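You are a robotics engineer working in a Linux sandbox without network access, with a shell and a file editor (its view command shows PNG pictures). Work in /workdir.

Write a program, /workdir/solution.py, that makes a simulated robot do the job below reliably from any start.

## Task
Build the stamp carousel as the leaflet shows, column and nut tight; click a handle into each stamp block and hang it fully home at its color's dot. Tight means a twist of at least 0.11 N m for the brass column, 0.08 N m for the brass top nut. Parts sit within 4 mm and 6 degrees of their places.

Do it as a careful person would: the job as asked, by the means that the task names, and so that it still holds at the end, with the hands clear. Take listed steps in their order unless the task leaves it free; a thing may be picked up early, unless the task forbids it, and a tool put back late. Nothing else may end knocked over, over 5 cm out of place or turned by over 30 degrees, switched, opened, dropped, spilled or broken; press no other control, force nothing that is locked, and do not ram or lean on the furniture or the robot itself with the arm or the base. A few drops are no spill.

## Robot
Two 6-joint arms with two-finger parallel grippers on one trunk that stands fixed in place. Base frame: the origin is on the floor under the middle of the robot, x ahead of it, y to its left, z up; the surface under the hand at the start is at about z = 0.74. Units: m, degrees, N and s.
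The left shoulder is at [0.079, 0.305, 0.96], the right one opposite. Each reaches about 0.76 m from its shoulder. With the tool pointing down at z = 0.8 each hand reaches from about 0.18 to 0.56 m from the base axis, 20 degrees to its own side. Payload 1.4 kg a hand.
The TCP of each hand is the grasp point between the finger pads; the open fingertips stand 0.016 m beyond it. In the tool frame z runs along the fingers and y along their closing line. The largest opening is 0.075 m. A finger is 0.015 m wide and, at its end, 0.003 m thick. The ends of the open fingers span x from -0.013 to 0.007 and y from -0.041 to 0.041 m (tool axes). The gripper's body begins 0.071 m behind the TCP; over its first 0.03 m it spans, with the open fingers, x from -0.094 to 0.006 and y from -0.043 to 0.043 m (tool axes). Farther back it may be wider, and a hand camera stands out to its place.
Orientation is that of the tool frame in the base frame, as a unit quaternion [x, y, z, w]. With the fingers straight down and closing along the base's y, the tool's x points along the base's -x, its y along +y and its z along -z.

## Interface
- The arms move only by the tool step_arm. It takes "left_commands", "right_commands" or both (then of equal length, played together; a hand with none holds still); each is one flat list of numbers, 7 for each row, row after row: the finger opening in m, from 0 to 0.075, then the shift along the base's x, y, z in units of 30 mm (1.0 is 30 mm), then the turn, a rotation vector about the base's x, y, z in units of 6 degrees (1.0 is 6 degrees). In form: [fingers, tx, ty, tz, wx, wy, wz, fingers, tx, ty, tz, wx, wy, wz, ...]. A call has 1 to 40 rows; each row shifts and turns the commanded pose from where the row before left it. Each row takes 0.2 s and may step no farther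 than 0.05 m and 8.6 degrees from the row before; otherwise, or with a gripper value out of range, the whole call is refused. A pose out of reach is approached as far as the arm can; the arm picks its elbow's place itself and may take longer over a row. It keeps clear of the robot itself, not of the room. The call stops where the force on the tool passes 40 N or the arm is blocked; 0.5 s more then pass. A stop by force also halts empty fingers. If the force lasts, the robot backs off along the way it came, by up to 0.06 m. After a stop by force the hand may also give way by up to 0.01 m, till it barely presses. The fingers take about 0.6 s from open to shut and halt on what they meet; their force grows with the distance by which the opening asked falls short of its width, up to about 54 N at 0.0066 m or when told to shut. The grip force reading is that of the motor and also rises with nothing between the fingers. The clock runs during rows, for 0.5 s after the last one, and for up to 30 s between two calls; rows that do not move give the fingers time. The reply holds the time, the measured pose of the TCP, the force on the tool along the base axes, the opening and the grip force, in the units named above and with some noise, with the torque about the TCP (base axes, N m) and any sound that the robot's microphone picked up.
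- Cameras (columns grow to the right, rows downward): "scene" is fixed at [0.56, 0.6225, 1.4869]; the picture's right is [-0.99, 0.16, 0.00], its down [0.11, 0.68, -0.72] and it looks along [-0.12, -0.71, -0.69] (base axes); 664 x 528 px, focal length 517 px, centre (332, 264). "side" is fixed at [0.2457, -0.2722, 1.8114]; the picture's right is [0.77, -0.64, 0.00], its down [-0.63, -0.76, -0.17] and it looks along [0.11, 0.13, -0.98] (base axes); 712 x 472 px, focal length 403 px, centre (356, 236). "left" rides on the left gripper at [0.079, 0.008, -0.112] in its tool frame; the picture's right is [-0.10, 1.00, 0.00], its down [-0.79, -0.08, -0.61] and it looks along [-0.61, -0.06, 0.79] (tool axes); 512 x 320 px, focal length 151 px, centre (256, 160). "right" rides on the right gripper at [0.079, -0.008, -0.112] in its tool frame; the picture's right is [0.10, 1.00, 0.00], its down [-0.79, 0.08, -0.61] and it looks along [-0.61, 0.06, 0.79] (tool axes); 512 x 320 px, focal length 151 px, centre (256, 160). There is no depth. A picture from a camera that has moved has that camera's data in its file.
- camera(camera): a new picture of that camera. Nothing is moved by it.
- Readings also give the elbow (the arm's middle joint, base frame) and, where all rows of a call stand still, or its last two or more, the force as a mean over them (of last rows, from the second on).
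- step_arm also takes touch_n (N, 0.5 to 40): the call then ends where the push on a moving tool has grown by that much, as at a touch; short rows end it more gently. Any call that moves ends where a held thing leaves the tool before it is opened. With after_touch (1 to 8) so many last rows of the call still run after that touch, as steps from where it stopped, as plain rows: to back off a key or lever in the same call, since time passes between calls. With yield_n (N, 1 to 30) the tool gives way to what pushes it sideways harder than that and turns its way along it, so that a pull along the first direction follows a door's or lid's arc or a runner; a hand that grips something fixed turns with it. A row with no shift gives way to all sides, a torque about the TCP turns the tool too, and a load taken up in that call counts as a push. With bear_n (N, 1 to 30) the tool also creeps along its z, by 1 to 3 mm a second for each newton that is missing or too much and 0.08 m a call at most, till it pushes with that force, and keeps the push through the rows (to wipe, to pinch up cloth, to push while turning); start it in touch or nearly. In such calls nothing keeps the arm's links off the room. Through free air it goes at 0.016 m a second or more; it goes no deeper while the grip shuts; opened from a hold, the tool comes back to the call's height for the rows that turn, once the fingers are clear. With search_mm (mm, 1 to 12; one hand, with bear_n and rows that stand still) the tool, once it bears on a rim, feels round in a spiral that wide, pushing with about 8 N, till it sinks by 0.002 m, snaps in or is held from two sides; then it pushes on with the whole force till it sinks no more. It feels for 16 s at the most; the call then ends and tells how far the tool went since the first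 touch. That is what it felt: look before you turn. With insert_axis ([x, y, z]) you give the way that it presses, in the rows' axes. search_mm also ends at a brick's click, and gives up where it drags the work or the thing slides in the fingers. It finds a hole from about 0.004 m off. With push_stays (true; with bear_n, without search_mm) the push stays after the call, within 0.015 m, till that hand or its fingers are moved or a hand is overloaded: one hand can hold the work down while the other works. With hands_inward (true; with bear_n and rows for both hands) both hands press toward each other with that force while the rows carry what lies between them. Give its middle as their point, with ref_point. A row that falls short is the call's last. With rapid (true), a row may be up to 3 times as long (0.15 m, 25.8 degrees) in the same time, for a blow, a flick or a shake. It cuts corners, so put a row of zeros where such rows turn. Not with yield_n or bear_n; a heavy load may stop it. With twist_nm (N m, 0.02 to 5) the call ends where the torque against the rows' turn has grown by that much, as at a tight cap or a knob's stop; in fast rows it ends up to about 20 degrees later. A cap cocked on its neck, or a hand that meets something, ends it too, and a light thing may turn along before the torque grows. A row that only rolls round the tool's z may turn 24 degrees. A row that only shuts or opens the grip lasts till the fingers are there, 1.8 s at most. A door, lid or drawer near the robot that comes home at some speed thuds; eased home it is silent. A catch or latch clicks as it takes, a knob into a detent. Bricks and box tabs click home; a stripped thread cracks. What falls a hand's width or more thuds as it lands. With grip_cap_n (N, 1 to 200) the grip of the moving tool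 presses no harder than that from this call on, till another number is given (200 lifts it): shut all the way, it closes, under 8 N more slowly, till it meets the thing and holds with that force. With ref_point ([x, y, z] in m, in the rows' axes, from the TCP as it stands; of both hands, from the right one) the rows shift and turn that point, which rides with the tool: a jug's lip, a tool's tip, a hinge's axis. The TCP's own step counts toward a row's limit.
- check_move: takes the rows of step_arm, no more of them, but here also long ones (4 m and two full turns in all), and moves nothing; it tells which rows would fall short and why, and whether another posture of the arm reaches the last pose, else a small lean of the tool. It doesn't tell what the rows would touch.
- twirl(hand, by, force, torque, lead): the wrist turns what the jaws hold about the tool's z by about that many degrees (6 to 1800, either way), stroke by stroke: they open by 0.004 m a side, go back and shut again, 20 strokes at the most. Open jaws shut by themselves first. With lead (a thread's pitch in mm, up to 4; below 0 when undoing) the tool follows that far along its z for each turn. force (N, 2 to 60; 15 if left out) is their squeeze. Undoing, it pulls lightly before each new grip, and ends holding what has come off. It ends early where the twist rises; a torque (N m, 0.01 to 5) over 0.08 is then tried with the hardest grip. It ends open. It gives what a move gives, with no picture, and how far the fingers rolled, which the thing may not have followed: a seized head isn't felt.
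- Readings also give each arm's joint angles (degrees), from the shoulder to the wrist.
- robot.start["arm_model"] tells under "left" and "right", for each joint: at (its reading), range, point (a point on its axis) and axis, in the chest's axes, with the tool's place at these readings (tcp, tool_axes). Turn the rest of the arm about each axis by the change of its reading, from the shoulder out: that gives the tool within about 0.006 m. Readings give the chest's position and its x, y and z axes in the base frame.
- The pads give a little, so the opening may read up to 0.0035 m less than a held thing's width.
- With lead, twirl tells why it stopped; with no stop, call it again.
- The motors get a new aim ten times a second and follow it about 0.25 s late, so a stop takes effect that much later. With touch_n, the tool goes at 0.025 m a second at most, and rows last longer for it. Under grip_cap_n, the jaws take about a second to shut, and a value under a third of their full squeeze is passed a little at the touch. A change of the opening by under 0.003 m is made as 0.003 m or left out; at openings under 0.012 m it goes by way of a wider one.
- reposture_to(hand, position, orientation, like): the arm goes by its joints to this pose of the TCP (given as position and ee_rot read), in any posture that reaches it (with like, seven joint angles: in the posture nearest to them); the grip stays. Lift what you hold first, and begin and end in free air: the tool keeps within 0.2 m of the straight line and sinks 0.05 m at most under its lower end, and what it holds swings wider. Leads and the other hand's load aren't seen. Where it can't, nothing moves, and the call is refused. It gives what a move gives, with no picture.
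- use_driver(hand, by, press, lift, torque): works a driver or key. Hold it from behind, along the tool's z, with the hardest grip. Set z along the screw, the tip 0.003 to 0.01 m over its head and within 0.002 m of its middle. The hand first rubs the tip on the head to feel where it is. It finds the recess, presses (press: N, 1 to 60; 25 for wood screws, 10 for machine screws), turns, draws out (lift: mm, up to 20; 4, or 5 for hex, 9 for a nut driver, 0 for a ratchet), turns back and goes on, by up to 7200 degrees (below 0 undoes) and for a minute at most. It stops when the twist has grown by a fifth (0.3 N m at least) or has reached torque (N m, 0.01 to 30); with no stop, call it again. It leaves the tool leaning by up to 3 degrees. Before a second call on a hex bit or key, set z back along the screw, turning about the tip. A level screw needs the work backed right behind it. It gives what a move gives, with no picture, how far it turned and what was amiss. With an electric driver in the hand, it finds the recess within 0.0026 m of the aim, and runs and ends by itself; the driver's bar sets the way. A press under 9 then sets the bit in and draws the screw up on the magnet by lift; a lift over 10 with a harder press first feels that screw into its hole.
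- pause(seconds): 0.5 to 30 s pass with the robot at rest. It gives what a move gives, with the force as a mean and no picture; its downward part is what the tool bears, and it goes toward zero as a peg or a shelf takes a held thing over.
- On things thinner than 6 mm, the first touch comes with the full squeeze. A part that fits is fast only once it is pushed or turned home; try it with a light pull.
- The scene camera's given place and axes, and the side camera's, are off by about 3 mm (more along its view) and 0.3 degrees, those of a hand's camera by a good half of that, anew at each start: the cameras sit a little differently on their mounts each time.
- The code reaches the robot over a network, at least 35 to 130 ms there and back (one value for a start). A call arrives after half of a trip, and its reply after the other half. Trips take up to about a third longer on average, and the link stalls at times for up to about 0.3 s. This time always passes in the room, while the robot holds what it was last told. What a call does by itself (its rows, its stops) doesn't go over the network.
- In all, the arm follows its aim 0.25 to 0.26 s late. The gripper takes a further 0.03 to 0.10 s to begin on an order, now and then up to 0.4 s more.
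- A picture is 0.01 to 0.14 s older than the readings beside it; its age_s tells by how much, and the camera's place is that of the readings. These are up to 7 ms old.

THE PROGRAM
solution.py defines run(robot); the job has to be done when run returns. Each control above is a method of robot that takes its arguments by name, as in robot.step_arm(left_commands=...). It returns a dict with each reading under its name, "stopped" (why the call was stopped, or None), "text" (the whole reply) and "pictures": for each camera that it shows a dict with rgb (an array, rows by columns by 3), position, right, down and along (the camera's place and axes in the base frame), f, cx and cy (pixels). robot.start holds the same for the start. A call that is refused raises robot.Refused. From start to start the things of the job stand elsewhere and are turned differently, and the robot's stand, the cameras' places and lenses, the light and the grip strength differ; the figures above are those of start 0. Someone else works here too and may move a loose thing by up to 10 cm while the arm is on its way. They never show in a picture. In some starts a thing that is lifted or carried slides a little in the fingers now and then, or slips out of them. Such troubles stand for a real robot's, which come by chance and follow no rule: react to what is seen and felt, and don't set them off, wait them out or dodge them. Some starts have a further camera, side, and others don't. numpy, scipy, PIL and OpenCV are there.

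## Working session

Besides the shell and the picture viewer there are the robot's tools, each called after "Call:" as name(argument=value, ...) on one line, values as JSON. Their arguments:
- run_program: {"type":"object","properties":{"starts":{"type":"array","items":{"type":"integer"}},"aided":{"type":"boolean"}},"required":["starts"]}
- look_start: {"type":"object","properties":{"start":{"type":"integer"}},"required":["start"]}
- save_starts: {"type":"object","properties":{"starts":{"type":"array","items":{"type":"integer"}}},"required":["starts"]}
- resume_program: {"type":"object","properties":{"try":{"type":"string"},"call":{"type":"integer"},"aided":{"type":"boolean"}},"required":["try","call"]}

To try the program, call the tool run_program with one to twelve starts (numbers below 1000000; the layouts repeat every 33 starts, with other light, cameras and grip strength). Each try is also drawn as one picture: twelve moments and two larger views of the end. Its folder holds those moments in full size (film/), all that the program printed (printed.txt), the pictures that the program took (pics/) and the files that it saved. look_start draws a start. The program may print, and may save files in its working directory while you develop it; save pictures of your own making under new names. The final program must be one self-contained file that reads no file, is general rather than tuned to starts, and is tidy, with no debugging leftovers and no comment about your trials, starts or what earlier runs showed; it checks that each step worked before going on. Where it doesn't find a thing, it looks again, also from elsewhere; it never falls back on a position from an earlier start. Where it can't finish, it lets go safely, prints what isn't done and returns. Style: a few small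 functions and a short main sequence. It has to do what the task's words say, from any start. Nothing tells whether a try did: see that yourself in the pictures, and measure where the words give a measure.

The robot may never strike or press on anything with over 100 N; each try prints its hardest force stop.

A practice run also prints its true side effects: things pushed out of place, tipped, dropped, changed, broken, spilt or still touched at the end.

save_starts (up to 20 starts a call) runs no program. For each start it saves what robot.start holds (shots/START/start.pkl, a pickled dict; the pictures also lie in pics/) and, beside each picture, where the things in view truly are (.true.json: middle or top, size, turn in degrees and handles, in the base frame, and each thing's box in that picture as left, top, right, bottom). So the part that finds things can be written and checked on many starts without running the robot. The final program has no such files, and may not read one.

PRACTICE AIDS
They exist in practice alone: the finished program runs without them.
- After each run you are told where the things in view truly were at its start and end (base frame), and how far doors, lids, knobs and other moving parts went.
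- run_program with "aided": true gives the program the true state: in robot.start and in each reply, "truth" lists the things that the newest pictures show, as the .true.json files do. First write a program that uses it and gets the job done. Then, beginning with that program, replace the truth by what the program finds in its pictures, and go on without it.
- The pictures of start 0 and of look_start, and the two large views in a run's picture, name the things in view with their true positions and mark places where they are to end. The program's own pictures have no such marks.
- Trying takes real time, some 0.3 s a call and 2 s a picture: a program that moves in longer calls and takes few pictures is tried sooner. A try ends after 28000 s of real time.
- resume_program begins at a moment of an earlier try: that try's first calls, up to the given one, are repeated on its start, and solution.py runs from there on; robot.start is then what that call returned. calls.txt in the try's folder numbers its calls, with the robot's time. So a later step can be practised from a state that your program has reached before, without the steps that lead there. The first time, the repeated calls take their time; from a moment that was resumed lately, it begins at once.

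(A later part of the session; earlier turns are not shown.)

```bash
cd /workdir && ls && wc -l src/* dev/*.py && cat mk.sh && cat src/00_geometry.py
```

```text
dev
mk.sh
pics
runs
shots
solution.py
src
start0
tmp
  113 src/00_geometry.py
  220 src/10_calibration.py
  152 src/20_arm.py
   23 dev/cal1.py
   23 dev/cal2.py
   14 dev/cal3.py
   25 dev/cal4.py
   53 dev/common.py
   28 dev/e1.py
   12 dev/e10.py
   17 dev/e11.py
   31 dev/e2.py
   20 dev/e3.py
   10 dev/e4.py
   34 dev/e5.py
   15 dev/e6.py
    9 dev/e7.py
    7 dev/e8.py
   28 dev/e9.py
   30 dev/fit1.py
   12 dev/fr.py
   20 dev/fr2.py
   10 dev/fr3.py
    9 dev/fr4.py
   19 dev/fr5.py
   19 dev/fr6.py
    6 dev/fr7.py
  109 dev/harness.py
   28 dev/kin.py
   46 dev/lib.py
   49 dev/reg.py
   54 dev/reg2.py
   21 dev/stiff.py
   13 dev/stiff2.py
    3 dev/v1.py
    4 dev/v2.py
   12 dev/v3.py
   15 dev/v4.py
   19 dev/x1.py
   30 dev/x2.py
   43 dev/xbase.py
 1405 total
#!/bin/bash
# mk.sh experiment-file
cd /workdir; cat src/[0-8]*.py dev/harness.py "$1" > solution.py; python -c "import ast;ast.parse(open('solution.py').read())"
"""Builds the stamp carousel with two arms.

The hands' true poses come from matching the table's wood grain in the hand cameras against the
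scene camera.  Parts are found by colour and measured by fitting their turned outlines to edges.
"""
import cv2
import numpy as np
from scipy.spatial.transform import Rotation

TABLE = 0.74
UP = np.array([0.0, 0.0, 1.0])
DOWN = np.diag([-1.0, 1.0, -1.0])
OPEN = 0.075


class Trouble(Exception):
    """A step did not work out."""


# ---------------------------------------------------------------- geometry

def unit(v):
    return v / (np.linalg.norm(v, axis=-1, keepdims=True) + 1e-12)


def norm(v):
    return float(np.linalg.norm(v))


def turn(rotvec):
    return Rotation.from_rotvec(rotvec).as_matrix()


def rotvec(matrix):
    return Rotation.from_matrix(matrix).as_rotvec()


def level(degrees):
    """The horizontal unit vector with that bearing."""
    return np.array([np.cos(np.radians(degrees)), np.sin(np.radians(degrees)), 0.0])


def bearing(v):
    return float(np.degrees(np.arctan2(v[1], v[0])))


def angle(a, b):
    return float(np.degrees(np.arccos(np.clip(unit(a) @ unit(b), -1, 1))))


def swing(a, b):
    """The shortest rotation that takes direction a to direction b."""
    return turn(unit(np.cross(a, b)) * np.radians(angle(a, b)))


def at_height(p, z):
    return np.array([p[0], p[1], z])


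def attitude(yaw, lean=0.0, toward=0.0):
    """Tool axes: fingers down, turned by yaw, then leant so that they point toward a bearing."""
    return turn(np.radians(lean) * level(toward - 90)) @ turn(np.radians(yaw) * UP) @ DOWN


class View:
    """A picture with the pose of its camera."""

    def __init__(self, picture):
        self.rgb = np.ascontiguousarray(picture['rgb'])
        self.eye = np.array(picture['position'], float)
        axes = np.array([picture['right'], picture['down'], picture['along']], float).T
        self.axes = Rotation.from_matrix(axes).as_matrix()
        self.f = picture['f']
        self.centre = np.array([picture['cx'], picture['cy']]) - 0.5
        self.log = np.log(self.rgb.astype(np.float32) + 4)
        self.hidden = np.zeros(self.rgb.shape[:2], np.float32)
        self.tint, self.wood = wood_pixels(self.log)

    def project(self, points):
        d = (points - self.eye) @ self.axes
        return self.centre + self.f * d[..., :2] / np.maximum(d[..., 2:], 1e-4)

    def rays(self, pixels):
        d = (np.asarray(pixels, float) - self.centre) / self.f
        return np.concatenate([d, np.ones_like(d[..., :1])], -1) @ self.axes.T

    def on_plane(self, pixels, z):
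        return hit(self.eye, self.rays(pixels), z)


def hit(eye, rays, z=TABLE):
    return eye + rays * (z - eye[..., 2:]) / np.minimum(rays[..., 2:], -1e-6)


def lookup(image, pixels, outside=0.0):
    """Bilinear samples of an image at pixels given as (..., 2)."""
    uv = np.clip(pixels, -99, 9999).astype(np.float32).reshape(-1, pixels.shape[-2], 2)
    found = cv2.remap(image, uv, None, cv2.INTER_LINEAR, borderValue=[outside] * 4)
    return found.reshape(pixels.shape[:-1] + image.shape[2:])


def blur(image, sigma):
    return cv2.GaussianBlur(image, (0, 0), sigma)


def wood_pixels(log):
    """The table's tint (log red/green, log green/blue) and the mask of bare table."""
    tint = blur(log[..., :2] - log[..., 1:], 0.8)
    likely = (tint[..., 0] > 0.04) & (tint[..., 0] < 0.32) & (tint[..., 1] > 0.08) & (tint[..., 1] < 0.5)
    middle = np.median(tint[likely], axis=0) if likely.any() else np.array([0.18, 0.25])
    near = np.all(np.abs(tint - middle) < [0.07, 0.13], axis=-1).astype(np.uint8)
    return middle, cv2.erode(cv2.medianBlur(near, 3), np.ones((5, 5))).astype(np.float32)
```

```bash
cd /workdir && cat src/10_calibration.py src/20_arm.py
```

```text
# ---------------------------------------------------------------- arm model and its calibration

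JOINTS = [0, 1, 3, 4, 5, 6]
OFFSET = np.radians([[0.4, -0.4, 0.6, 0.0, 1.0, 0.0], [0.5, 0.7, 0.7, 2.2, 2.0, 2.5]])      # mean and doubt
FLEX = np.radians([[0.0, 0.05, -0.04, 0.45, 1.0, 0.1], [0.001, 0.02, 0.05, 0.1, 0.2, 0.2]])     # per N m
WORKING = np.radians([15.0, 30.0, 95.0, 55.0, 90.0, 0.0])


class Chain:
    """Forward and inverse kinematics of one arm, in radians."""

    def __init__(self, model, chest):
        self.zero = np.radians(model['at'])[JOINTS]
        self.limits = np.radians(model['range'])[JOINTS].T
        self.points = np.array(model['point'])[JOINTS] + chest
        self.axes = unit(np.array(model['axis'])[JOINTS])
        self.tcp = np.array(model['tcp']) + chest
        self.tool = Rotation.from_matrix(np.array(model['tool_axes']).T).as_matrix()

    def frames(self, q):
        """The tool's place and axes, and a point on each joint's axis with its direction."""
        R, t, points, axes = np.eye(3), np.zeros(3), [], []
        for point, axis, step in zip(self.points, self.axes, turn(self.axes * (q - self.zero)[:, None])):
            points.append(R @ point + t)
            axes.append(R @ axis)
            R = R @ step
            t = points[-1] - R @ point
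        return R @ self.tcp + t, R @ self.tool, np.array(points), np.array(axes)

    def pose(self, q):
        return self.frames(q)[:2]

    def solve(self, p, R, q):
        """Joint angles near q that give the pose, or None."""
        for _ in range(25):
            at, B, points, axes = self.frames(q)
            miss = np.r_[p - at, 0.2 * rotvec(R @ B.T)]
            if norm(miss) < 2e-5:
                return q
            J = np.r_[np.cross(axes, at - points).T, 0.2 * axes.T]
            step = J.T @ np.linalg.solve(J @ J.T + 1e-5 * np.eye(6), miss)
            moved = np.clip(q + step * min(1.0, 0.6 / np.abs(step).max()), *(self.limits + [[-0.1], [0.1]]))
            if norm(moved - q) < 0.3 * norm(miss):
                break
            q = moved
        return None

    def load(self, q):
        """Rough gravity torque on each joint."""
        p, R, points, axes = self.frames(q)
        centres = np.array([points[0], (points[1] + points[2]) / 2, (points[2] + points[3]) / 2,
                            points[4], points[5], p + R @ [-0.035, 0, -0.1]])
        weights = 9.8 * np.array([0, 1.3, 1.0, 0.45, 0.4, 0.7])
        levers = (weights[None, :, None] * (centres[None] - points[:, None]) * np.triu(np.ones((6, 6)))[..., None])
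        return (np.cross(levers.sum(1), -UP) * axes).sum(1)


class Grain:
    """The table's wood grain as the scene camera shows it from above."""
    CELL = 0.002

    def __init__(self, view):
        self.eye = view.eye.copy()
        grid = self.grid([0.15, -0.95], [0.95, 0.85])
        self.corner = grid[0, 0, :2]
        self.layers = np.zeros(grid.shape[:2] + (4,), np.float32)
        self.add(view)

    def add(self, view):
        """Fills in what the scene camera did not show so far."""
        grain, seen = self.stripes(view, self.grid([0.15, -0.95], [0.95, 0.85]))
        layers = np.dstack([grain, seen, *np.gradient(grain, self.CELL)])
        new = (cv2.erode(seen, np.ones((3, 3))) > 0) & (self.layers[..., 1] == 0)
        self.layers[new] = layers[new]

    @classmethod
    def grid(cls, low, high):
        x, y = np.meshgrid(*[np.arange(a, b, cls.CELL) for a, b in zip(low, high)], indexing='ij')
        return np.dstack([x, y, np.full_like(x, TABLE)])

    @staticmethod
    def stripes(view, grid):
        both = lookup(np.dstack([view.log.mean(2), view.wood]), view.project(grid))
        seen = (both[..., 1] > 0.99).astype(np.float32)
        fine, coarse = [blur(both[..., 0] * seen, s) / (blur(seen, s) + 1e-4) for s in (1.0, 4.0)]
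        grain = (fine - coarse) * seen
        return grain / (np.sqrt(blur(grain ** 2, 8) / (blur(seen, 8) + 1e-3)) + 0.005), seen

    def samples(self, view, count):
        """Rays to bare table near a hand camera, with the grain seen along them."""
        grid = self.grid(view.eye[:2] - 0.36, view.eye[:2] + 0.36)
        grain, seen = self.stripes(view, grid)
        rays = grid - view.eye
        reach = np.linalg.norm(rays, axis=-1)
        good = (cv2.erode(seen, np.ones((3, 3))) > 0) & (reach < 0.45) & (rays[..., 2] < -0.3 * reach)
        pick = np.random.default_rng(0).permutation(good.sum())[:count]
        return rays[good][pick], grain[good][pick], good.sum()

    def at(self, points, error):
        """Grain, validity and slope at table points, given the scene camera's error."""
        seen = hit(self.eye, (points - self.eye - error[:3]) @ turn(error[3:]))
        return lookup(self.layers, ((seen[..., :2] - self.corner) / self.CELL)[..., ::-1])

    def match(self, eye, rays, grain, error):
        """Correlation, and normal equations for a shift and turn of the hand camera and of the scene camera."""
        points = hit(eye, rays)
        found = self.at(points, error)
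        good = found[:, 1] > 0.99
        if good.sum() < 200:
            return 0.0, np.zeros((12, 12)), np.zeros(12)
        points, found, grain = points[good], found[good], grain[good]
        columns = []
        for origin, sign in ((eye, 1), (self.eye, -1)):
            d = points - origin
            slope = np.c_[found[:, 2:], -(found[:, 2:] * d[:, :2]).sum(1) / d[:, 2]] * sign
            columns += [slope, np.cross(d, slope)]
        J, miss = np.hstack(columns), grain - found[:, 0]
        weighted = J.T / (1 + (miss / 0.7) ** 2) / 6
        return np.corrcoef(grain, found[:, 0])[0, 1], weighted @ J, weighted @ miss

    def polish(self, eye, rays, grain, error, x, doubt, rounds):
        """Refines a shift and turn x of the camera whose inverse covariance is doubt."""
        for _ in range(rounds):
            score, H, g = self.match(eye + x[:3], rays @ turn(x[3:]).T, grain, error)
            x = x + np.linalg.solve(H[:6, :6] + doubt, g[:6] - doubt @ x)
        return score, x

    def register(self, view, error, covariance):
        """The shift and turn of a hand's view that fits the grain best, or None."""
        rays, grain, cells = self.samples(view, 3000)
        lost = np.trace(covariance[3:, 3:]) > np.radians(1.0) ** 2
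        if cells < (12000 if lost else 4000):
            return None
        doubt, tries = np.linalg.inv(covariance), 6000 if lost else 300
        guesses = np.random.default_rng(1).multivariate_normal(np.zeros(6), 1.5 * covariance, tries)
        guesses[0] = 0
        points = hit(view.eye + guesses[:, None, :3], rays[:400] @ turn(guesses[:, 3:]).transpose(0, 2, 1))
        order = np.argsort(-self.at(points, error)[..., 0] @ grain[:400])[:tries // 400 + 2]
        fits = [self.polish(view.eye, rays[:1200], grain[:1200], error, guesses[i], doubt, 5) for i in order]
        score, x = self.polish(view.eye, rays, grain, error, max(fits, key=lambda f: f[0])[1], doubt, 5)
        return x if score > 0.78 else None


class Calibration:
    """Kalman filter over the scene camera's error and each arm's offsets, sag, camera mount and base."""
    STRAY = np.diag([0.0006] * 3 + [np.radians(0.15)] * 3) ** 2      # what the model leaves open in one pose
    SLOTS = {'left': slice(6, 27), 'right': slice(27, 48)}

    def __init__(self, chains):
        self.grain = None
        self.state = np.zeros(48)
        self.covariance = np.diag(np.r_[[0.004] * 3, [0.005] * 3, np.zeros(42)] ** 2)
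        for name, slot in self.SLOTS.items():
            p, _, points, axes = chains[name].frames(WORKING)
            tied = np.eye(21)
            tied[18:, :6] = -np.cross(axes, p - points).T       # the offsets hardly move the fingertips
            doubt = np.r_[OFFSET[1], FLEX[1], [0.0012] * 3, [0.003] * 3, [0.004] * 3]
            self.state[slot] = tied @ np.r_[OFFSET[0], FLEX[0], np.zeros(9)]
            self.covariance[slot, slot] = tied @ np.diag(doubt ** 2) @ tied.T

    def bend(self, arm, q):
        """How far the links lie from where the motors read."""
        values = self.state[self.SLOTS[arm.name]]
        return values[:6] + values[6:12] * arm.chain.load(q)

    def base(self, arm):
        return self.state[self.SLOTS[arm.name]][18:]

    def pose(self, arm, q):
        p, R = arm.chain.pose(q + self.bend(arm, q))
        return p + self.base(arm), R

    def place_scene(self, view):
        view.eye = view.eye + self.state[:3]
        view.axes = turn(self.state[3:6]) @ view.axes

    def predict(self, arm, view, mount):
        """Sets a hand's view to the modelled pose; returns that pose's derivative by the state."""
        slot = self.SLOTS[arm.name]
        values = self.state[slot]
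        p, R, points, axes = arm.chain.frames(arm.q + self.bend(arm, arm.q))
        eye = p + R @ (mount[0] + values[12:15])
        view.eye, view.axes = eye + values[18:], R @ turn(values[15:18]) @ mount[1]
        joints = np.r_[np.cross(axes, eye - points).T, axes.T]
        J = np.zeros((6, len(self.state)))
        J[:, slot] = np.c_[joints, joints * arm.chain.load(arm.q), np.kron(np.eye(2), R), np.eye(6, 3)]
        return J

    def spread(self, J):
        """Covariance of a hand camera's pose against the grain map."""
        J = J.copy()
        J[:, :6] -= np.eye(6)
        J[:3, 3:6] -= np.cross(np.eye(3), [0.4, 0, TABLE] - self.grain.eye).T
        return J @ self.covariance @ J.T + 6 * self.STRAY

    def place_hand(self, arm, view):
        """Gives a hand's view its true pose and learns from it; returns what the model misses, or None."""
        p, R = arm.chain.pose(arm.q)
        mount = R.T @ (view.eye - p), R.T @ view.axes
        x = self.grain.register(view, self.state[:6], self.spread(self.predict(arm, view, mount)))
        if x is None:
            return None
        eye, axes = view.eye, view.axes = view.eye + x[:3], turn(x[3:]) @ view.axes
        _, H, g = self.grain.match(eye, *self.grain.samples(view, 6000)[:2], self.state[:6])
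        before, n = self.state.copy(), len(self.state)
        prior = np.linalg.inv(np.block([[self.covariance, np.zeros((n, 6))], [np.zeros((6, n)), self.STRAY]]))
        for _ in range(2):
            J = self.predict(arm, view, mount)
            off = np.r_[view.eye - eye, rotvec(view.axes @ axes.T)] - J @ (self.state - before)
            A = np.r_[np.c_[J, np.eye(6)], np.eye(6, n + 6)]
            covariance = np.linalg.inv(A.T @ H @ A + prior)
            step = covariance @ A.T @ (g - H[:, :6] @ off)
            self.state = before + step[:n]
        self.covariance = covariance[:n, :n]
        self.predict(arm, view, mount)
        shift = step[n:n + 3] + np.cross(step[n + 3:], self.pose(arm, arm.q)[0] - view.eye)
        view.eye, view.axes = view.eye + step[n:n + 3], turn(step[n + 3:]) @ view.axes
        return np.r_[shift, step[n + 3:]]


# ---------------------------------------------------------------- moving an arm

SLACK = np.radians([0.2, 0.6, 0.42, 0.24, 0.3, 0.25])       # half of each joint's friction dead band
STIFFNESS = np.array([80.0, 80.0, 80.0, 10.0, 10.0, 10.0])      # N m per radian


class Arm:
    """Moves one hand by its true pose, making up for the joints' friction."""

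    def __init__(self, rig, name):
        self.rig, self.name = rig, name
        self.sign = 1 if name == 'left' else -1
        self.chain = Chain(rig.robot.start['arm_model'][name], np.array(rig.robot.start['chest position']))
        self.side = np.zeros(6)         # where the motors' aim stands within the dead bands
        self.push = np.zeros(3)         # the force that the hand is to exert
        self.fix = np.zeros(6)          # what the model missed in the last picture
        self.opening = OPEN
        self.read(rig.robot.start)

    def read(self, reply):
        q = np.radians(reply[self.name + '_joint angles'])[JOINTS]
        p, R, points, axes = self.chain.frames(q)
        read = Rotation.from_quat(reply[self.name + '_ee_rot']).as_matrix()
        J = np.r_[15 * np.cross(axes, p - points).T, axes.T, np.eye(6)]
        miss = np.r_[15 * (reply[self.name + '_position'] - p), rotvec(read @ R.T), np.zeros(6)]
        self.q = q + np.linalg.lstsq(J, miss, rcond=None)[0]        # both readings are rounded
        self.width = reply[self.name + '_grip_width']
        self.force = np.array(reply[self.name + '_ft_force'])

    def pose(self, q=None):
        p, R = self.rig.calibration.pose(self, self.q if q is None else q)
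        return p + self.fix[:3], turn(self.fix[3:]) @ R

    def joints(self, p, R, seed, margin=1.5):
        """Motor angles that bring the hand truly to a pose, or None."""
        model = self.rig.calibration
        bent = self.chain.solve(p - self.fix[:3] - model.base(self), turn(-self.fix[3:]) @ R,
                                seed + model.bend(self, seed))
        if bent is None:
            return None
        q = bent - model.bend(self, bent - model.bend(self, bent))
        room = np.minimum(q - self.chain.limits[0], self.chain.limits[1] - q)
        return q if room.min() > np.radians(margin) else None

    def straight(self, p, R, step, q):
        """Motor angles along a straight line from q to a pose."""
        p0, R0 = self.pose(q)
        twist = rotvec(R @ R0.T)
        count = int(max(norm(p - p0) / step, norm(twist) / np.radians(min(7, 400 * step)))) + 1
        path = []
        for s in np.arange(1, count + 1) / count:
            q = self.joints(p0 + s * (p - p0), turn(s * twist) @ R0, q, 0.0)
            if q is None:
                raise Trouble(f'the {self.name} hand cannot reach {np.round(p, 3)}')
            path.append(q)
        return path

    def aim(self, q):
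        """The commanded pose that holds the arm at q against friction and the push."""
        p, _, points, axes = self.chain.frames(q)
        return self.chain.pose(q + self.side * SLACK + np.cross(axes, p - points) @ self.push / STIFFNESS)

    def rows(self, path, push=None):
        """Rows of step_arm for a path of motor angles, along which the push changes evenly."""
        rows, before = [], self.q
        p0, R0 = self.aim(before)
        for q, force in zip(path, np.linspace(self.push, self.push if push is None else push, len(path) + 1)[1:]):
            self.side, self.push = np.clip(self.side + (q - before) / np.radians(0.12), -1, 1), force
            p, R = self.aim(q)
            shift, twist = p - p0, np.degrees(rotvec(R @ R0.T))
            count = int(max(norm(shift) / 0.049, norm(twist) / 8.5)) + 1
            rows += [[self.opening, *(shift / 0.03 / count), *(twist / 6 / count)]] * count
            before, p0, R0 = q, p, R
        return rows

    def press(self, force):
        """Changes the force that the hand exerts, staying where it is."""
        return self.play(self.rows([self.q] * (int(norm(force - self.push) / 2) + 1), force))

    def still(self, count):
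        return [[self.opening, 0, 0, 0, 0, 0, 0]] * count

    def play(self, rows, **options):
        """Runs rows; returns why they were stopped, or None."""
        for first in range(0, len(rows), 40):
            commands = [float(x) for x in np.ravel(rows[first:first + 40])]
            reply = self.rig.call('step_arm', **{self.name + '_commands': commands}, **options)
            if reply['stopped']:
                self.side = np.zeros(6)
                return reply['stopped']
        return None

    def line(self, p, R=None, step=0.02, **options):
        R = self.pose()[1] if R is None else R
        return self.play(self.rows(self.straight(p, R, step, self.q)), **options)

    def settle(self, p, R, within=0.0006, axis=UP):
        """Nudges the hand until it is that near a pose across an axis, and within 2 mm along it."""
        for count in range(12):
            at, B = self.pose()
            along = (p - at) @ axis
            across = p - at - along * axis
            if abs(along) > 0.002 or norm(across) > 0.003 or norm(rotvec(R @ B.T)) > np.radians(1.2):
                self.line(p, R)
            elif norm(across) > within * (1 + count / 15):
                tcp, _, points, axes = self.chain.frames(self.q)
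                wrist = np.cross(axes, tcp - points)[3:5]        # the wrist's joints stick least
                step = np.linalg.lstsq((wrist - np.outer(wrist @ axis, axis)).T, across, rcond=0.3)[0]
                self.play(self.rows([self.q + np.r_[0, 0, 0, step, 0]]))
            else:
                return

    def grip(self, opening, force=200):
        self.opening = opening
        self.play(self.still(1), grip_cap_n=force)
        return self.width

    def look(self):
        """A picture of the hand's camera with its true pose."""
        view = View(self.rig.robot.camera(camera=self.name)['pictures'][self.name])
        fix = self.rig.calibration.place_hand(self, view)
        self.fix = np.zeros(6) if fix is None else fix
        view.placed = fix is not None
        return view


class Rig:
    """The robot with its two arms and their calibration."""

    def __init__(self, robot):
        self.robot = robot
        self.arms = self.left, self.right = Arm(self, 'left'), Arm(self, 'right')
        self.calibration = Calibration({arm.name: arm.chain for arm in self.arms})

    def call(self, control, **arguments):
        try:
            reply = getattr(self.robot, control)(**arguments)
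        except self.robot.Refused as refusal:
            raise Trouble(f'{control} was refused: {refusal}')
        for arm in self.arms:
            arm.read(reply)
        return reply

    def scene(self):
        view = View(self.robot.camera(camera='scene')['pictures']['scene'])
        if self.calibration.grain is None:
            self.calibration.grain = Grain(view)
        else:
            self.calibration.grain.add(view)
        self.calibration.place_scene(view)
        return view
```

```bash
cd /workdir && cat dev/harness.py dev/lib.py dev/common.py
```

```text
# ================================================================ development harness
import pickle, time, os, sys, traceback
np.set_printoptions(precision=4, suppress=True, linewidth=170)
LOG = []
class Spy:
    def __init__(s, robot):
        s.r = robot; s.start = robot.start; s.Refused = robot.Refused; s.last = robot.start; s.n = 0; s.truth = robot.start.get('truth')
        LOG.append(('start', {}, robot.start))
    def __getattr__(s, name):
        if name.startswith('_') or name == 'r': raise AttributeError(name)
        def f(**k):
            r = getattr(s.r, name)(**k); s.n += 1
            if 'left_position' in r: s.last = r
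            if r.get('truth'): s.truth = r['truth']
            LOG.append((name, k, r)); return r
        return f
def dump(): pickle.dump(LOG, open('log.pkl', 'wb'))
def note(*a):
    with open('notes.txt', 'a') as f: print(*a, file=f)
def show(arm, tag=''):
    p, R = arm.pose(); L = arm.rig.robot.last; h = arm.name
    note(f"#{arm.rig.robot.n} t={L['time_s']:.1f} {tag} {h} p", np.round(p*1000, 1), 'z', np.round(R[:, 2], 3), 'yaw %.1f' % bearing(-R[:, 0]), 'F', L[h+'_ft_force'], 'T', L[h+'_ft_torque'], 'w', L[h+'_grip_width'], L[h+'_gripper_force'], 'stop', L['stopped'])
def text(rig):
    note('   TEXT', ' | '.join(l for l in rig.robot.last['text'].split('\n') if not l.startswith(('left_', 'right_', 'chest', 'time_s'))))
def truths(rig, name, cams=('scene',)):
    out = []
    for c in cams:
        r = rig.robot.camera(camera=c)
        out += [t for t in r['truth'] if name in t['name'] and t not in out]
    return out
def tshow(rig, name, cams=('scene',)):
    ts = truths(rig, name, cams)
    for t in ts: note('   TRUE', t['name'], t['centre'], 'yaw', t['yaw'], 'tilt', t['tilt'], t['foot_top_z'])
    return ts
def flatten(o, memo):
    """own objects -> plain data"""
    if id(o) in memo: return ('@ref', memo[id(o)])
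    if isinstance(o, Spy): return ('@spy',)
    if type(o).__module__ == __name__ and hasattr(o, '__dict__'):
        k = memo[id(o)] = len(memo)
        return ('@obj', k, type(o).__name__, {a: flatten(v, memo) for a, v in o.__dict__.items()})
    if type(o) in (list, tuple): return ('@seq', type(o).__name__, [flatten(v, memo) for v in o])
    if type(o) is dict: return ('@dict', {a: flatten(v, memo) for a, v in o.items()})
    return ('@val', o)
def unflatten(d, memo, spy):
    if d[0] == '@ref': return memo[d[1]]
    if d[0] == '@spy': return spy
    if d[0] == '@obj':
        o = memo[d[1]] = object.__new__(globals()[d[2]])
        for a, v in d[3].items(): o.__dict__[a] = unflatten(v, memo, spy)
        return o
    if d[0] == '@seq': return {'list': list, 'tuple': tuple}[d[1]](unflatten(v, memo, spy) for v in d[2])
    if d[0] == '@dict': return {a: unflatten(v, memo, spy) for a, v in d[1].items()}
    return d[1]
def checkpoint(rig, name, extra=None):
    pickle.dump((flatten((rig, extra), {}), rig.robot.n, rig.robot.last), open(f'cp_{name}.pkl', 'wb')); note('CHECKPOINT', name, 'call', rig.robot.n)
def restore(robot, path, at=None):
    d, n, last = pickle.load(open(path, 'rb')); spy = Spy(robot); spy.n = n; spy.last = last
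    rig, extra = unflatten(d, {}, spy)
    for a in rig.arms: a.__dict__.setdefault('push', np.zeros(3))
    if at is not None:
        spy.n = at; spy.last = robot.start
        for a in rig.arms: a.read(robot.start); a.side = np.zeros(6); a.opening = 0.0 if robot.start[a.name+'_gripper_force'] > 10 else min(OPEN, a.width)
    return rig, extra
def seed(arm, p, R):
    az = bearing(p - [0.06, 0.3*arm.sign, 0]); best = None
    for j6 in (0, -80, 80):
        q = arm.joints(p, R, np.radians([az, 30, 95, 55, 90, j6]))
        if q is not None and (best is None or abs(q[5]) < abs(best[5])): best = q
    return best
def hop(arm, p, R, floor=0.86):
    """up, across in joint space, down"""
    p = np.array(p, float); p0, R0 = arm.pose(); path = []; q = arm.q
    if p0[2] < floor: path += arm.straight(at_height(p0, floor), R0, 0.02, q); q = path[-1]
    q1 = seed(arm, at_height(p, max(p[2], floor)), R)
    if q1 is None: raise Trouble('no reach %s' % p)
    m = int(np.degrees(np.abs(q1-q).max())/5)+2; q0 = q
    for s in np.arange(1, m+1)/m:
        q = q0+(q1-q0)*s; a, B = arm.pose(q)
        if a[2] < floor:
            qq = arm.joints(at_height(a, floor), B, q)
            if qq is not None: q = qq
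        path.append(q)
    if p[2] < floor: path += arm.straight(p, R, 0.02, q)
    return arm.play(arm.rows(path))
def begin(robot):
    rig = Rig(Spy(robot))
    for a in rig.arms: hop(a, [0.19, 0.3*a.sign, 0.96], attitude(0))
    rig.scene()
    for a in rig.arms:
        for p, R in (([0.42, 0.25*a.sign, 0.9], attitude(0)), ([0.45, 0.1*a.sign, 0.88], attitude(-60*a.sign, 20, -20*a.sign)), ([0.4, 0.2*a.sign, 0.88], attitude(50*a.sign, 10, 0))):
            hop(a, p, R); v = a.look(); note('cal', a.name, v.placed, a.fix*[1000, 1000, 1000, 57, 57, 57])
        hop(a, [0.22, 0.33*a.sign, 0.94], attitude(0))
    return rig
def run(robot):
    try: experiment(robot)
    except Exception: note(traceback.format_exc()); print(traceback.format_exc()[-600:])
    finally: dump()
def near(ts,p): return min(ts,key=lambda t:norm(np.array(t['centre'])-p))
def frame(z,y): z=unit(z); y=unit(y-z*(y@z)); return np.array([np.cross(y,z),y,z]).T
def true1(rig,name,p=None,cams=('scene',)):
    ts=truths(rig,name,cams); t=ts[0] if p is None else near(ts,p); note('   TRUE', t['name'], t['centre'], 'yaw', t['yaw'], 'tilt', t['tilt'], t['foot_top_z']); return np.array(t['centre'])
def both(rig,tag=''):
    for a in rig.arms: show(a,tag)
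def go(arm,p,R,step=0.01):
    for k in range(4):
        arm.line(p,R,step)
        if norm(arm.pose()[0]-p)<0.003: break
import os,sys,time,glob; os.environ['OMP_NUM_THREADS']='1'; os.environ['OPENBLAS_NUM_THREADS']='1'
sys.path.insert(0,'/workdir/dev')
from common import *
import common
for f in sorted(glob.glob('/workdir/src/[0-8]*.py')): exec(compile(open(f).read(),f,'exec'))
cv2.setNumThreads(1)
np.set_printoptions(precision=3,suppress=True,linewidth=190)
def qof(c,r,h):
    q0=np.radians(r[h+'_joint angles'])[JOINTS]
    q=c.solve(np.array(r[h+'_position']),Rotation.from_quat(r[h+'_ee_rot']).as_matrix(),q0)
    return q0 if q is None else q
class A: pass
def calibrated(run, passes=1, scene_index=0):
    L=load(run); s=L[0][2]; ch={h:Chain(s['arm_model'][h],np.array(s['chest position'])) for h in ('left','right')}
    C=Calibration(ch); sc=[p for p,_,_,_ in pics(L,'scene')]; C.grain=Grain(View(sc[scene_index]))
    for p in sc[:6]: C.grain.add(View(p))
    out=[]; last=s
    for i,(n,k,r) in enumerate(L):
        if 'left_position' in r: last=r
        for h in ('left','right'):
            if h in r.get('pictures',{}):
                a=A(); a.name=h; a.chain=ch[h]; a.q=qof(ch[h],last,h); v=View(r['pictures'][h]); v.fix=C.place_hand(a,v); v.hand=h; v.call=i; v.truth=r.get('truth')
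                p,R=C.pose(a,a.q)
                if v.fix is not None: p,R=p+v.fix[:3],turn(v.fix[3:])@R
                v.tool=(p,R); v.width=last[h+'_grip_width']; out.append(v)
    return out,C,L
def section(v,c,a,s0,s1,half,res=0.0002,grid=True):
    """picture on the plane through axis a at c facing the camera; axis runs to the right"""
    c=np.array(c,float); a=unit(np.array(a,float)); b=unit(np.cross(c+a*(s0+s1)/2-v.eye,a))
    S,Rr=np.meshgrid(np.arange(s0,s1,res),np.arange(-half,half,res))
    uv=v.project(c+S[...,None]*a+Rr[...,None]*b).astype(np.float32)
    im=gam(cv2.remap(v.rgb,uv,None,cv2.INTER_CUBIC)).copy()
    if grid:
        for s in np.arange(np.ceil(s0/.005)*.005,s1,.005):
            for r in np.arange(-np.floor(half/.005)*.005,half,.005):
                big=abs(round(s/.01)-s/.01)<.01 and abs(round(r/.01)-r/.01)<.01
                cv2.circle(im,(int((s-s0)/res),int((r+half)/res)),1 if big else 0,(0,255,255) if abs(s)>1e-6 else (255,0,0),-1)
    cv2.putText(im,'%d %s a%.0f d%.0f'%(v.call,v.hand[0],angle(c-v.eye,a),norm(c-v.eye)*1000),(2,12),0,0.4,(255,255,255))
    return im
def views(name):
    out=[]
    for d in pickle.load(open(f'/workdir/tmp/{name}.pkl','rb')):
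        v=object.__new__(View); v.__dict__.update(d); out.append(v)
    return out
def inview(v,c,m=15):
    u=v.project(np.array(c,float)); return m<u[0]<512-m and m<u[1]<320-m and (np.array(c)-v.eye)@v.axes[:,2]>0.02
import pickle, json, numpy as np, cv2
from PIL import Image
def start(n): return pickle.load(open(f'/workdir/shots/{n}/start.pkl','rb'))
def truth(n):
    import glob
    out=[]
    for f in glob.glob(f'/workdir/shots/{n}/pics/*.true.json'):
        for t in json.load(open(f))['things']:
            if not any(t['name']==o['name'] and t['centre']==o['centre'] for o in out): out.append(t)
    return out
def save(a,name,scale=1):
    a=np.asarray(a)
    if scale!=1: a=cv2.resize(a,None,fx=scale,fy=scale,interpolation=cv2.INTER_CUBIC)
    Image.fromarray(a.astype(np.uint8)).save('/workdir/tmp/'+name)
def tile(ims,cols):
    h=max(i.shape[0] for i in ims); w=max(i.shape[1] for i in ims)
    rows=(len(ims)+cols-1)//cols
    out=np.zeros((rows*h,cols*w,3),np.uint8)
    for k,i in enumerate(ims):
        r,c=divmod(k,cols); out[r*h:r*h+i.shape[0],c*w:c*w+i.shape[1]]=i
    return out
def project(pic,P):
    d=np.asarray(P,float)-pic['position']
    z=d@pic['along']
    return np.stack([pic['cx']+pic['f']*(d@pic['right'])/z,pic['cy']+pic['f']*(d@pic['down'])/z],-1)
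def ortho(pic,z,x0,x1,y0,y1,res):
    xs=np.arange(x1,x0,-res); ys=np.arange(y1,y0,-res)
    X,Y=np.meshgrid(xs,ys,indexing='ij')
    uv=project(pic,np.stack([X,Y,np.full_like(X,z)],-1)).astype(np.float32)
    return cv2.remap(pic['rgb'],uv[...,0]-0.5,uv[...,1]-0.5,cv2.INTER_CUBIC)
def load(run):
    import glob
    return pickle.load(open(glob.glob(f'/workdir/runs/{run}*/log.pkl')[0],'rb'))
def pics(log,cam):
    out=[]; last=None
    for n,k,r in log:
        if 'left_position' in r: last=r
        if cam in r.get('pictures',{}): out.append((r['pictures'][cam],last,k,r))
    return out
def recam(pic,P,half,n=400,up=(0,0,1),interp=cv2.INTER_CUBIC):
    """virtual camera looking straight at P; half = half width in m at P"""
    P=np.asarray(P,float); a=P-pic['position']; a/=np.linalg.norm(a)
    r=np.cross(a,up); r/=np.linalg.norm(r); d=np.cross(a,r)
    s=(np.arange(n)+.5)/n*2*half-half
    Q=P+s[None,:,None]*r+s[:,None,None]*d
    uv=project(pic,Q).astype(np.float32)
    return cv2.remap(pic['rgb'],uv[...,0]-0.5,uv[...,1]-0.5,interp)
def ray(pic,u,v):
    d=pic['along']+(u-pic['cx'])/pic['f']*pic['right']+(v-pic['cy'])/pic['f']*pic['down']
    return d/np.linalg.norm(d)
def onz(pic,u,v,z):
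    d=ray(pic,u,v); return pic['position']+d*(z-pic['position'][2])/d[2]
def gam(im,g=0.7): return (255*(im/255.)**g).astype(np.uint8)
```

View /workdir/start0/pics/000_scene.png

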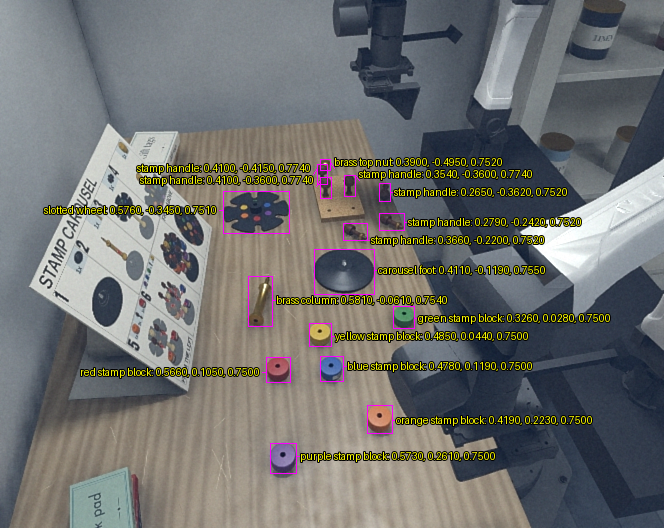

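```bash
cd /workdir && ls tmp | head -100; ls runs; cat dev/e9.py; cat dev/e5.py; cat dev/fit1.py
```

```text
a.png
b.png
reg.pkl
views0.pkl
003_start0
004_start1
004_start3
004_start5
004_start6
005_start0
006_start0
007_start0
008_start0
009_start0
010_start0
011_start0
012_start0
013_start0
014_start0
015_start0
016_start0
017_start0
def nudge(r,p,R,mode):
    at,B=r.pose(); e=p-at
    if mode==0: r.line(p,R)
    elif mode in(1,2): r.play([[r.opening,*(e*(1,2)[mode-1]/0.03),0,0,0]])
    elif mode==3:
        a,_,pts,ax=r.chain.frames(r.q); J=np.cross(ax,a-pts).T; dq=np.zeros(6); dq[3:5]=np.linalg.lstsq(J[:2,3:5],e[:2],rcond=None)[0]; r.play(r.rows([r.q+dq]))
    elif mode==4:
        q=r.straight(p,R,0.1,r.q)[-1]; old=r.side.copy(); rows=r.rows([r.q]); p0,R0=r.aim(r.q)
        r.side=np.clip(old*0.5+(q-r.q)/np.radians(0.2),-0.8,0.8); p1,R1=r.aim(q); r.play([[r.opening,*((p1-p0)/0.03),*(np.degrees(rotvec(R1@R0.T))/6)]])
    elif mode==5:
        a,_,pts,ax=r.chain.frames(r.q); J=np.cross(ax,a-pts).T; dq=np.linalg.pinv(J)@e; r.play(r.rows([r.q+dq]))
def experiment(robot):
    rig,f=restore(robot,'/workdir/runs/013_start0/cp_over.pkl'); r=rig.right; l=rig.left
    p0,R=r.pose(); r.push=UP*2.0; rng=np.random.default_rng(0); res={m:[] for m in range(6)}
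    for k in range(42):
        m=k%6; p=p0+[0,0,0.02]+rng.normal(size=3)*[0.008,0.008,0]; r.line(p+UP*0.012,R); r.line(p,R,0.005); es=[norm((r.pose()[0]-p)[:2])]
        for i in range(5): nudge(r,p,R,m); es.append(norm((r.pose()[0]-p)[:2]))
        res[m].append(es)
    for m in res: note(m,'\n',np.round(np.array(res[m])*1000,1),np.round(np.mean(res[m],0)*1000,2))
    p=p0+[0,-0.001,0]
    for off in ([2.5,0,0],[-2,1,0],[0,3,0],[1,-2.5,0],[3,2,0],[-3,-2,0]):
        q=p+np.array(off)/1000; r.line(q+UP*0.004,R); r.line(q-UP*0.002,R,0.002); r.settle(q-UP*0.002,R,0.0008); note('off',off); show(r,'above')
        r.line(q-UP*0.006,R,0.002); r.press(-UP*0.5); show(r,'press'); z=r.pose()[0][2]-0.002
        t=np.arange(1,37)*2*np.pi/9; path=[r.joints(at_height(q,z)+0.004*a/t[-1]*np.array([np.cos(a),np.sin(a),0]),R,r.q) for a in t]
        for i in range(0,36,9):
            r.play(r.rows(path[i:i+9])); show(r,'spiral')
            if r.pose()[0][2]<0.8715: break
        r.press(UP*2); go(r,r.pose()[0]*[1,1,0]+UP*p[2],R)
def experiment(robot):
    rig,_=restore(robot,'/workdir/runs/006_start0/cp_cal.pkl'); r=rig.right; l=rig.left
    a=level(-106); o=np.array([0.581,-0.061,0.754])-a*0.0585; g=o+a*0.04; best=None
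    for pitch in range(-45,46,5):
      for roll in (0,10,-10,20,-20):
        for flip in (1,-1):
            y=turn(a*np.radians(roll))@np.cross(UP,a); R=frame(turn(y*np.radians(pitch))@turn(a*np.radians(roll))@-UP,y*flip); p=g-R@[-0.004,0,0.006]
            if seed(r,p,R) is not None and seed(r,p+[-0.03,-0.01,0.1],R) is not None:
                c=abs(roll)*2+abs(pitch)
                if best is None or c<best[0]: best=(c,p,R,pitch,roll,flip)
    note(best); _,p,R=best[:3]
    r.opening=0.04; hop(r,p+[-0.03,-0.01,0.07],R,0.85); r.look(); r.line(p-R[:,2]*0.03,R); r.line(p,R,0.008); r.settle(p,R); r.look(); r.grip(0); show(r,'gripped'); true1(rig,'column')
    p0,R0=r.pose(); ho,ha=R0.T@(o-p0),R0.T@a
    r.line(p+[-0.03,-0.01,0.08],R); show(r,'lifted'); true1(rig,'column'); note('expect',r.pose()[0]+r.pose()[1]@(ho+ha*0.0585))
    best=None; M=np.array([0.40,0.0,0.87])
    for el in (30,45,60):
      for az in (90,110,130):
        ah=level(az)*np.cos(np.radians(el))+UP*np.sin(np.radians(el))
        for roll in range(0,360,20):
            Rg=turn(ah*np.radians(roll))@swing(R0@ha,ah)@R0; pg=M-Rg@(ho+ha*0.097)
            if Rg[2,2]>-0.3: continue
            qg=seed(r,pg,Rg)
            if qg is None: continue
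            for flip in (1,-1):
                Rt=frame(-ah,Rg[:,0]*0+flip*np.cross(ah,Rg[:,1])); qt=seed(l,M,Rt)
                if qt is None or seed(l,M+ah*0.05,Rt) is None: continue
                c=min(np.minimum(q-arm.chain.limits[0],arm.chain.limits[1]-q).min() for arm,q in ((r,qg),(l,qt)))
                if best is None or c>best[0]: best=(c,pg,Rg,Rt,ah,el,az,roll)
    note(best); _,pg,Rg,Rt,ah=best[:5]
    hop(r,pg,Rg,0.83); r.look(); r.settle(pg,Rg); show(r,'offer'); true1(rig,'column'); note('expect',M-ah*(0.097-0.0585))
    l.opening=0.035; hop(l,M+ah*0.06,Rt); l.look(); l.line(M,Rt,0.008); show(l,'taker'); text(rig); l.settle(M,Rt); l.look(); r.look(); l.grip(0); both(rig,'both grip'); true1(rig,'column')
    r.grip(0.045); both(rig,'released'); true1(rig,'column'); r.look(); l.look(); r.line(pg-Rg[:,2]*0.05,Rg); text(rig); hop(r,[0.25,-0.33,0.94],attitude(0))
    f=true1(rig,'foot'); R=attitude(-50,15,-50); hop(l,[0.40,0.0,0.88],attitude(-45),0.88); show(l,'upright'); true1(rig,'column'); l.look()
    checkpoint(rig,'held')
from reg import *
np.set_printoptions(precision=2,suppress=True,linewidth=190)
out=pickle.load(open('../tmp/reg.pkl','rb'))
def rvec(R): return Rot.from_matrix(R).as_rotvec()
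def feats(a,q):
    p,R,P,A=a.fk(q,True); g=np.array([0,0,-9.8])
    # crude masses: link2, link3, wrist, hand
    ms=[(1.3,(P[1]+P[2])/2,1),(1.0,(P[2]+P[3])/2,2),(0.45,P[4],3),(0.4,P[5],4),(0.7,p+R@[-0.035,0,-0.1],5)]
    tau=np.array([sum(m*np.cross(c-P[j],g)@A[j] for m,c,k in ms if k>=j) for j in range(6)])
    return p,R,P,A,tau
for n in (1,3,5,6):
  s=start(n)
  for h in ('right','left'):
    a=Arm(s['arm_model'][h],np.array(s['chest position'])); O=[o for o in out[n,h] if o['c']>0.8]
    res=[]
    for level in (0,1,2,3):
      Js=[];ys=[];Ws=[]
      for o in O:
        p,R,P,A,tau=feats(a,o['q']); c=o['p']['position']
        Jq=np.r_[np.cross(A,c-P).T,A.T]
        mount=np.r_[np.c_[R,np.zeros((3,3))],np.c_[np.zeros((3,3)),R]]
        w=c-[0.4,0,0.74]; mp=np.array([[1,0,0,0,0,0],[0,1,0,0,0,0],[-w[1],w[0],0,0,0,1],[*w,0,0,0]]).T
        cols=[Jq,mount,mp]; sg=[0.04]*6+[0.002]*3+[0.003]*3+[0.006,0.006,0.006,0.006]
        if level>=1: cols.append(Jq*tau); sg+=[0.002,0.002,0.002,0.01,0.01,0.01]
        if level>=2: cols.append(Jq*np.tanh(tau/0.03)); sg+=[0.005]*6
        if level>=3: cols.append(np.r_[np.c_[np.eye(3),-np.cross(np.eye(3),w)*-1],np.c_[np.zeros((3,3)),np.eye(3)]]); sg+=[0.003]*3+[0.005]*3
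        Js.append(np.hstack(cols)); ys.append(o['x']); Ws.append(np.linalg.inv(np.linalg.inv(o['H']+np.diag([1e3]*3+[1e2]*3))+np.diag([0.0007]*3+[0.002]*3)**2))
      H=sum(J.T@W@J for J,W in zip(Js,Ws))+np.diag(1/np.array(sg)**2); th=np.linalg.solve(H,sum(J.T@W@y for J,W,y in zip(Js,Ws,ys)))
      r=np.array([y-J@th for J,y in zip(Js,ys)]); d=np.array([o['tcp']-o['p']['position'] for o in O])
      print(n,h,level,'rms',(r[:,:3]+np.cross(r[:,3:],d)).std(0)*1000,np.degrees(r[:,3:]).std(0),*(('off',np.degrees(th[:6]),'mount',th[6:9]*1000,'map',th[12:16]*1000) if level==1 else ()),*(('\n      flex',np.degrees(th[16:22]),'play',np.degrees(th[22:28])) if level==2 else ()))
```

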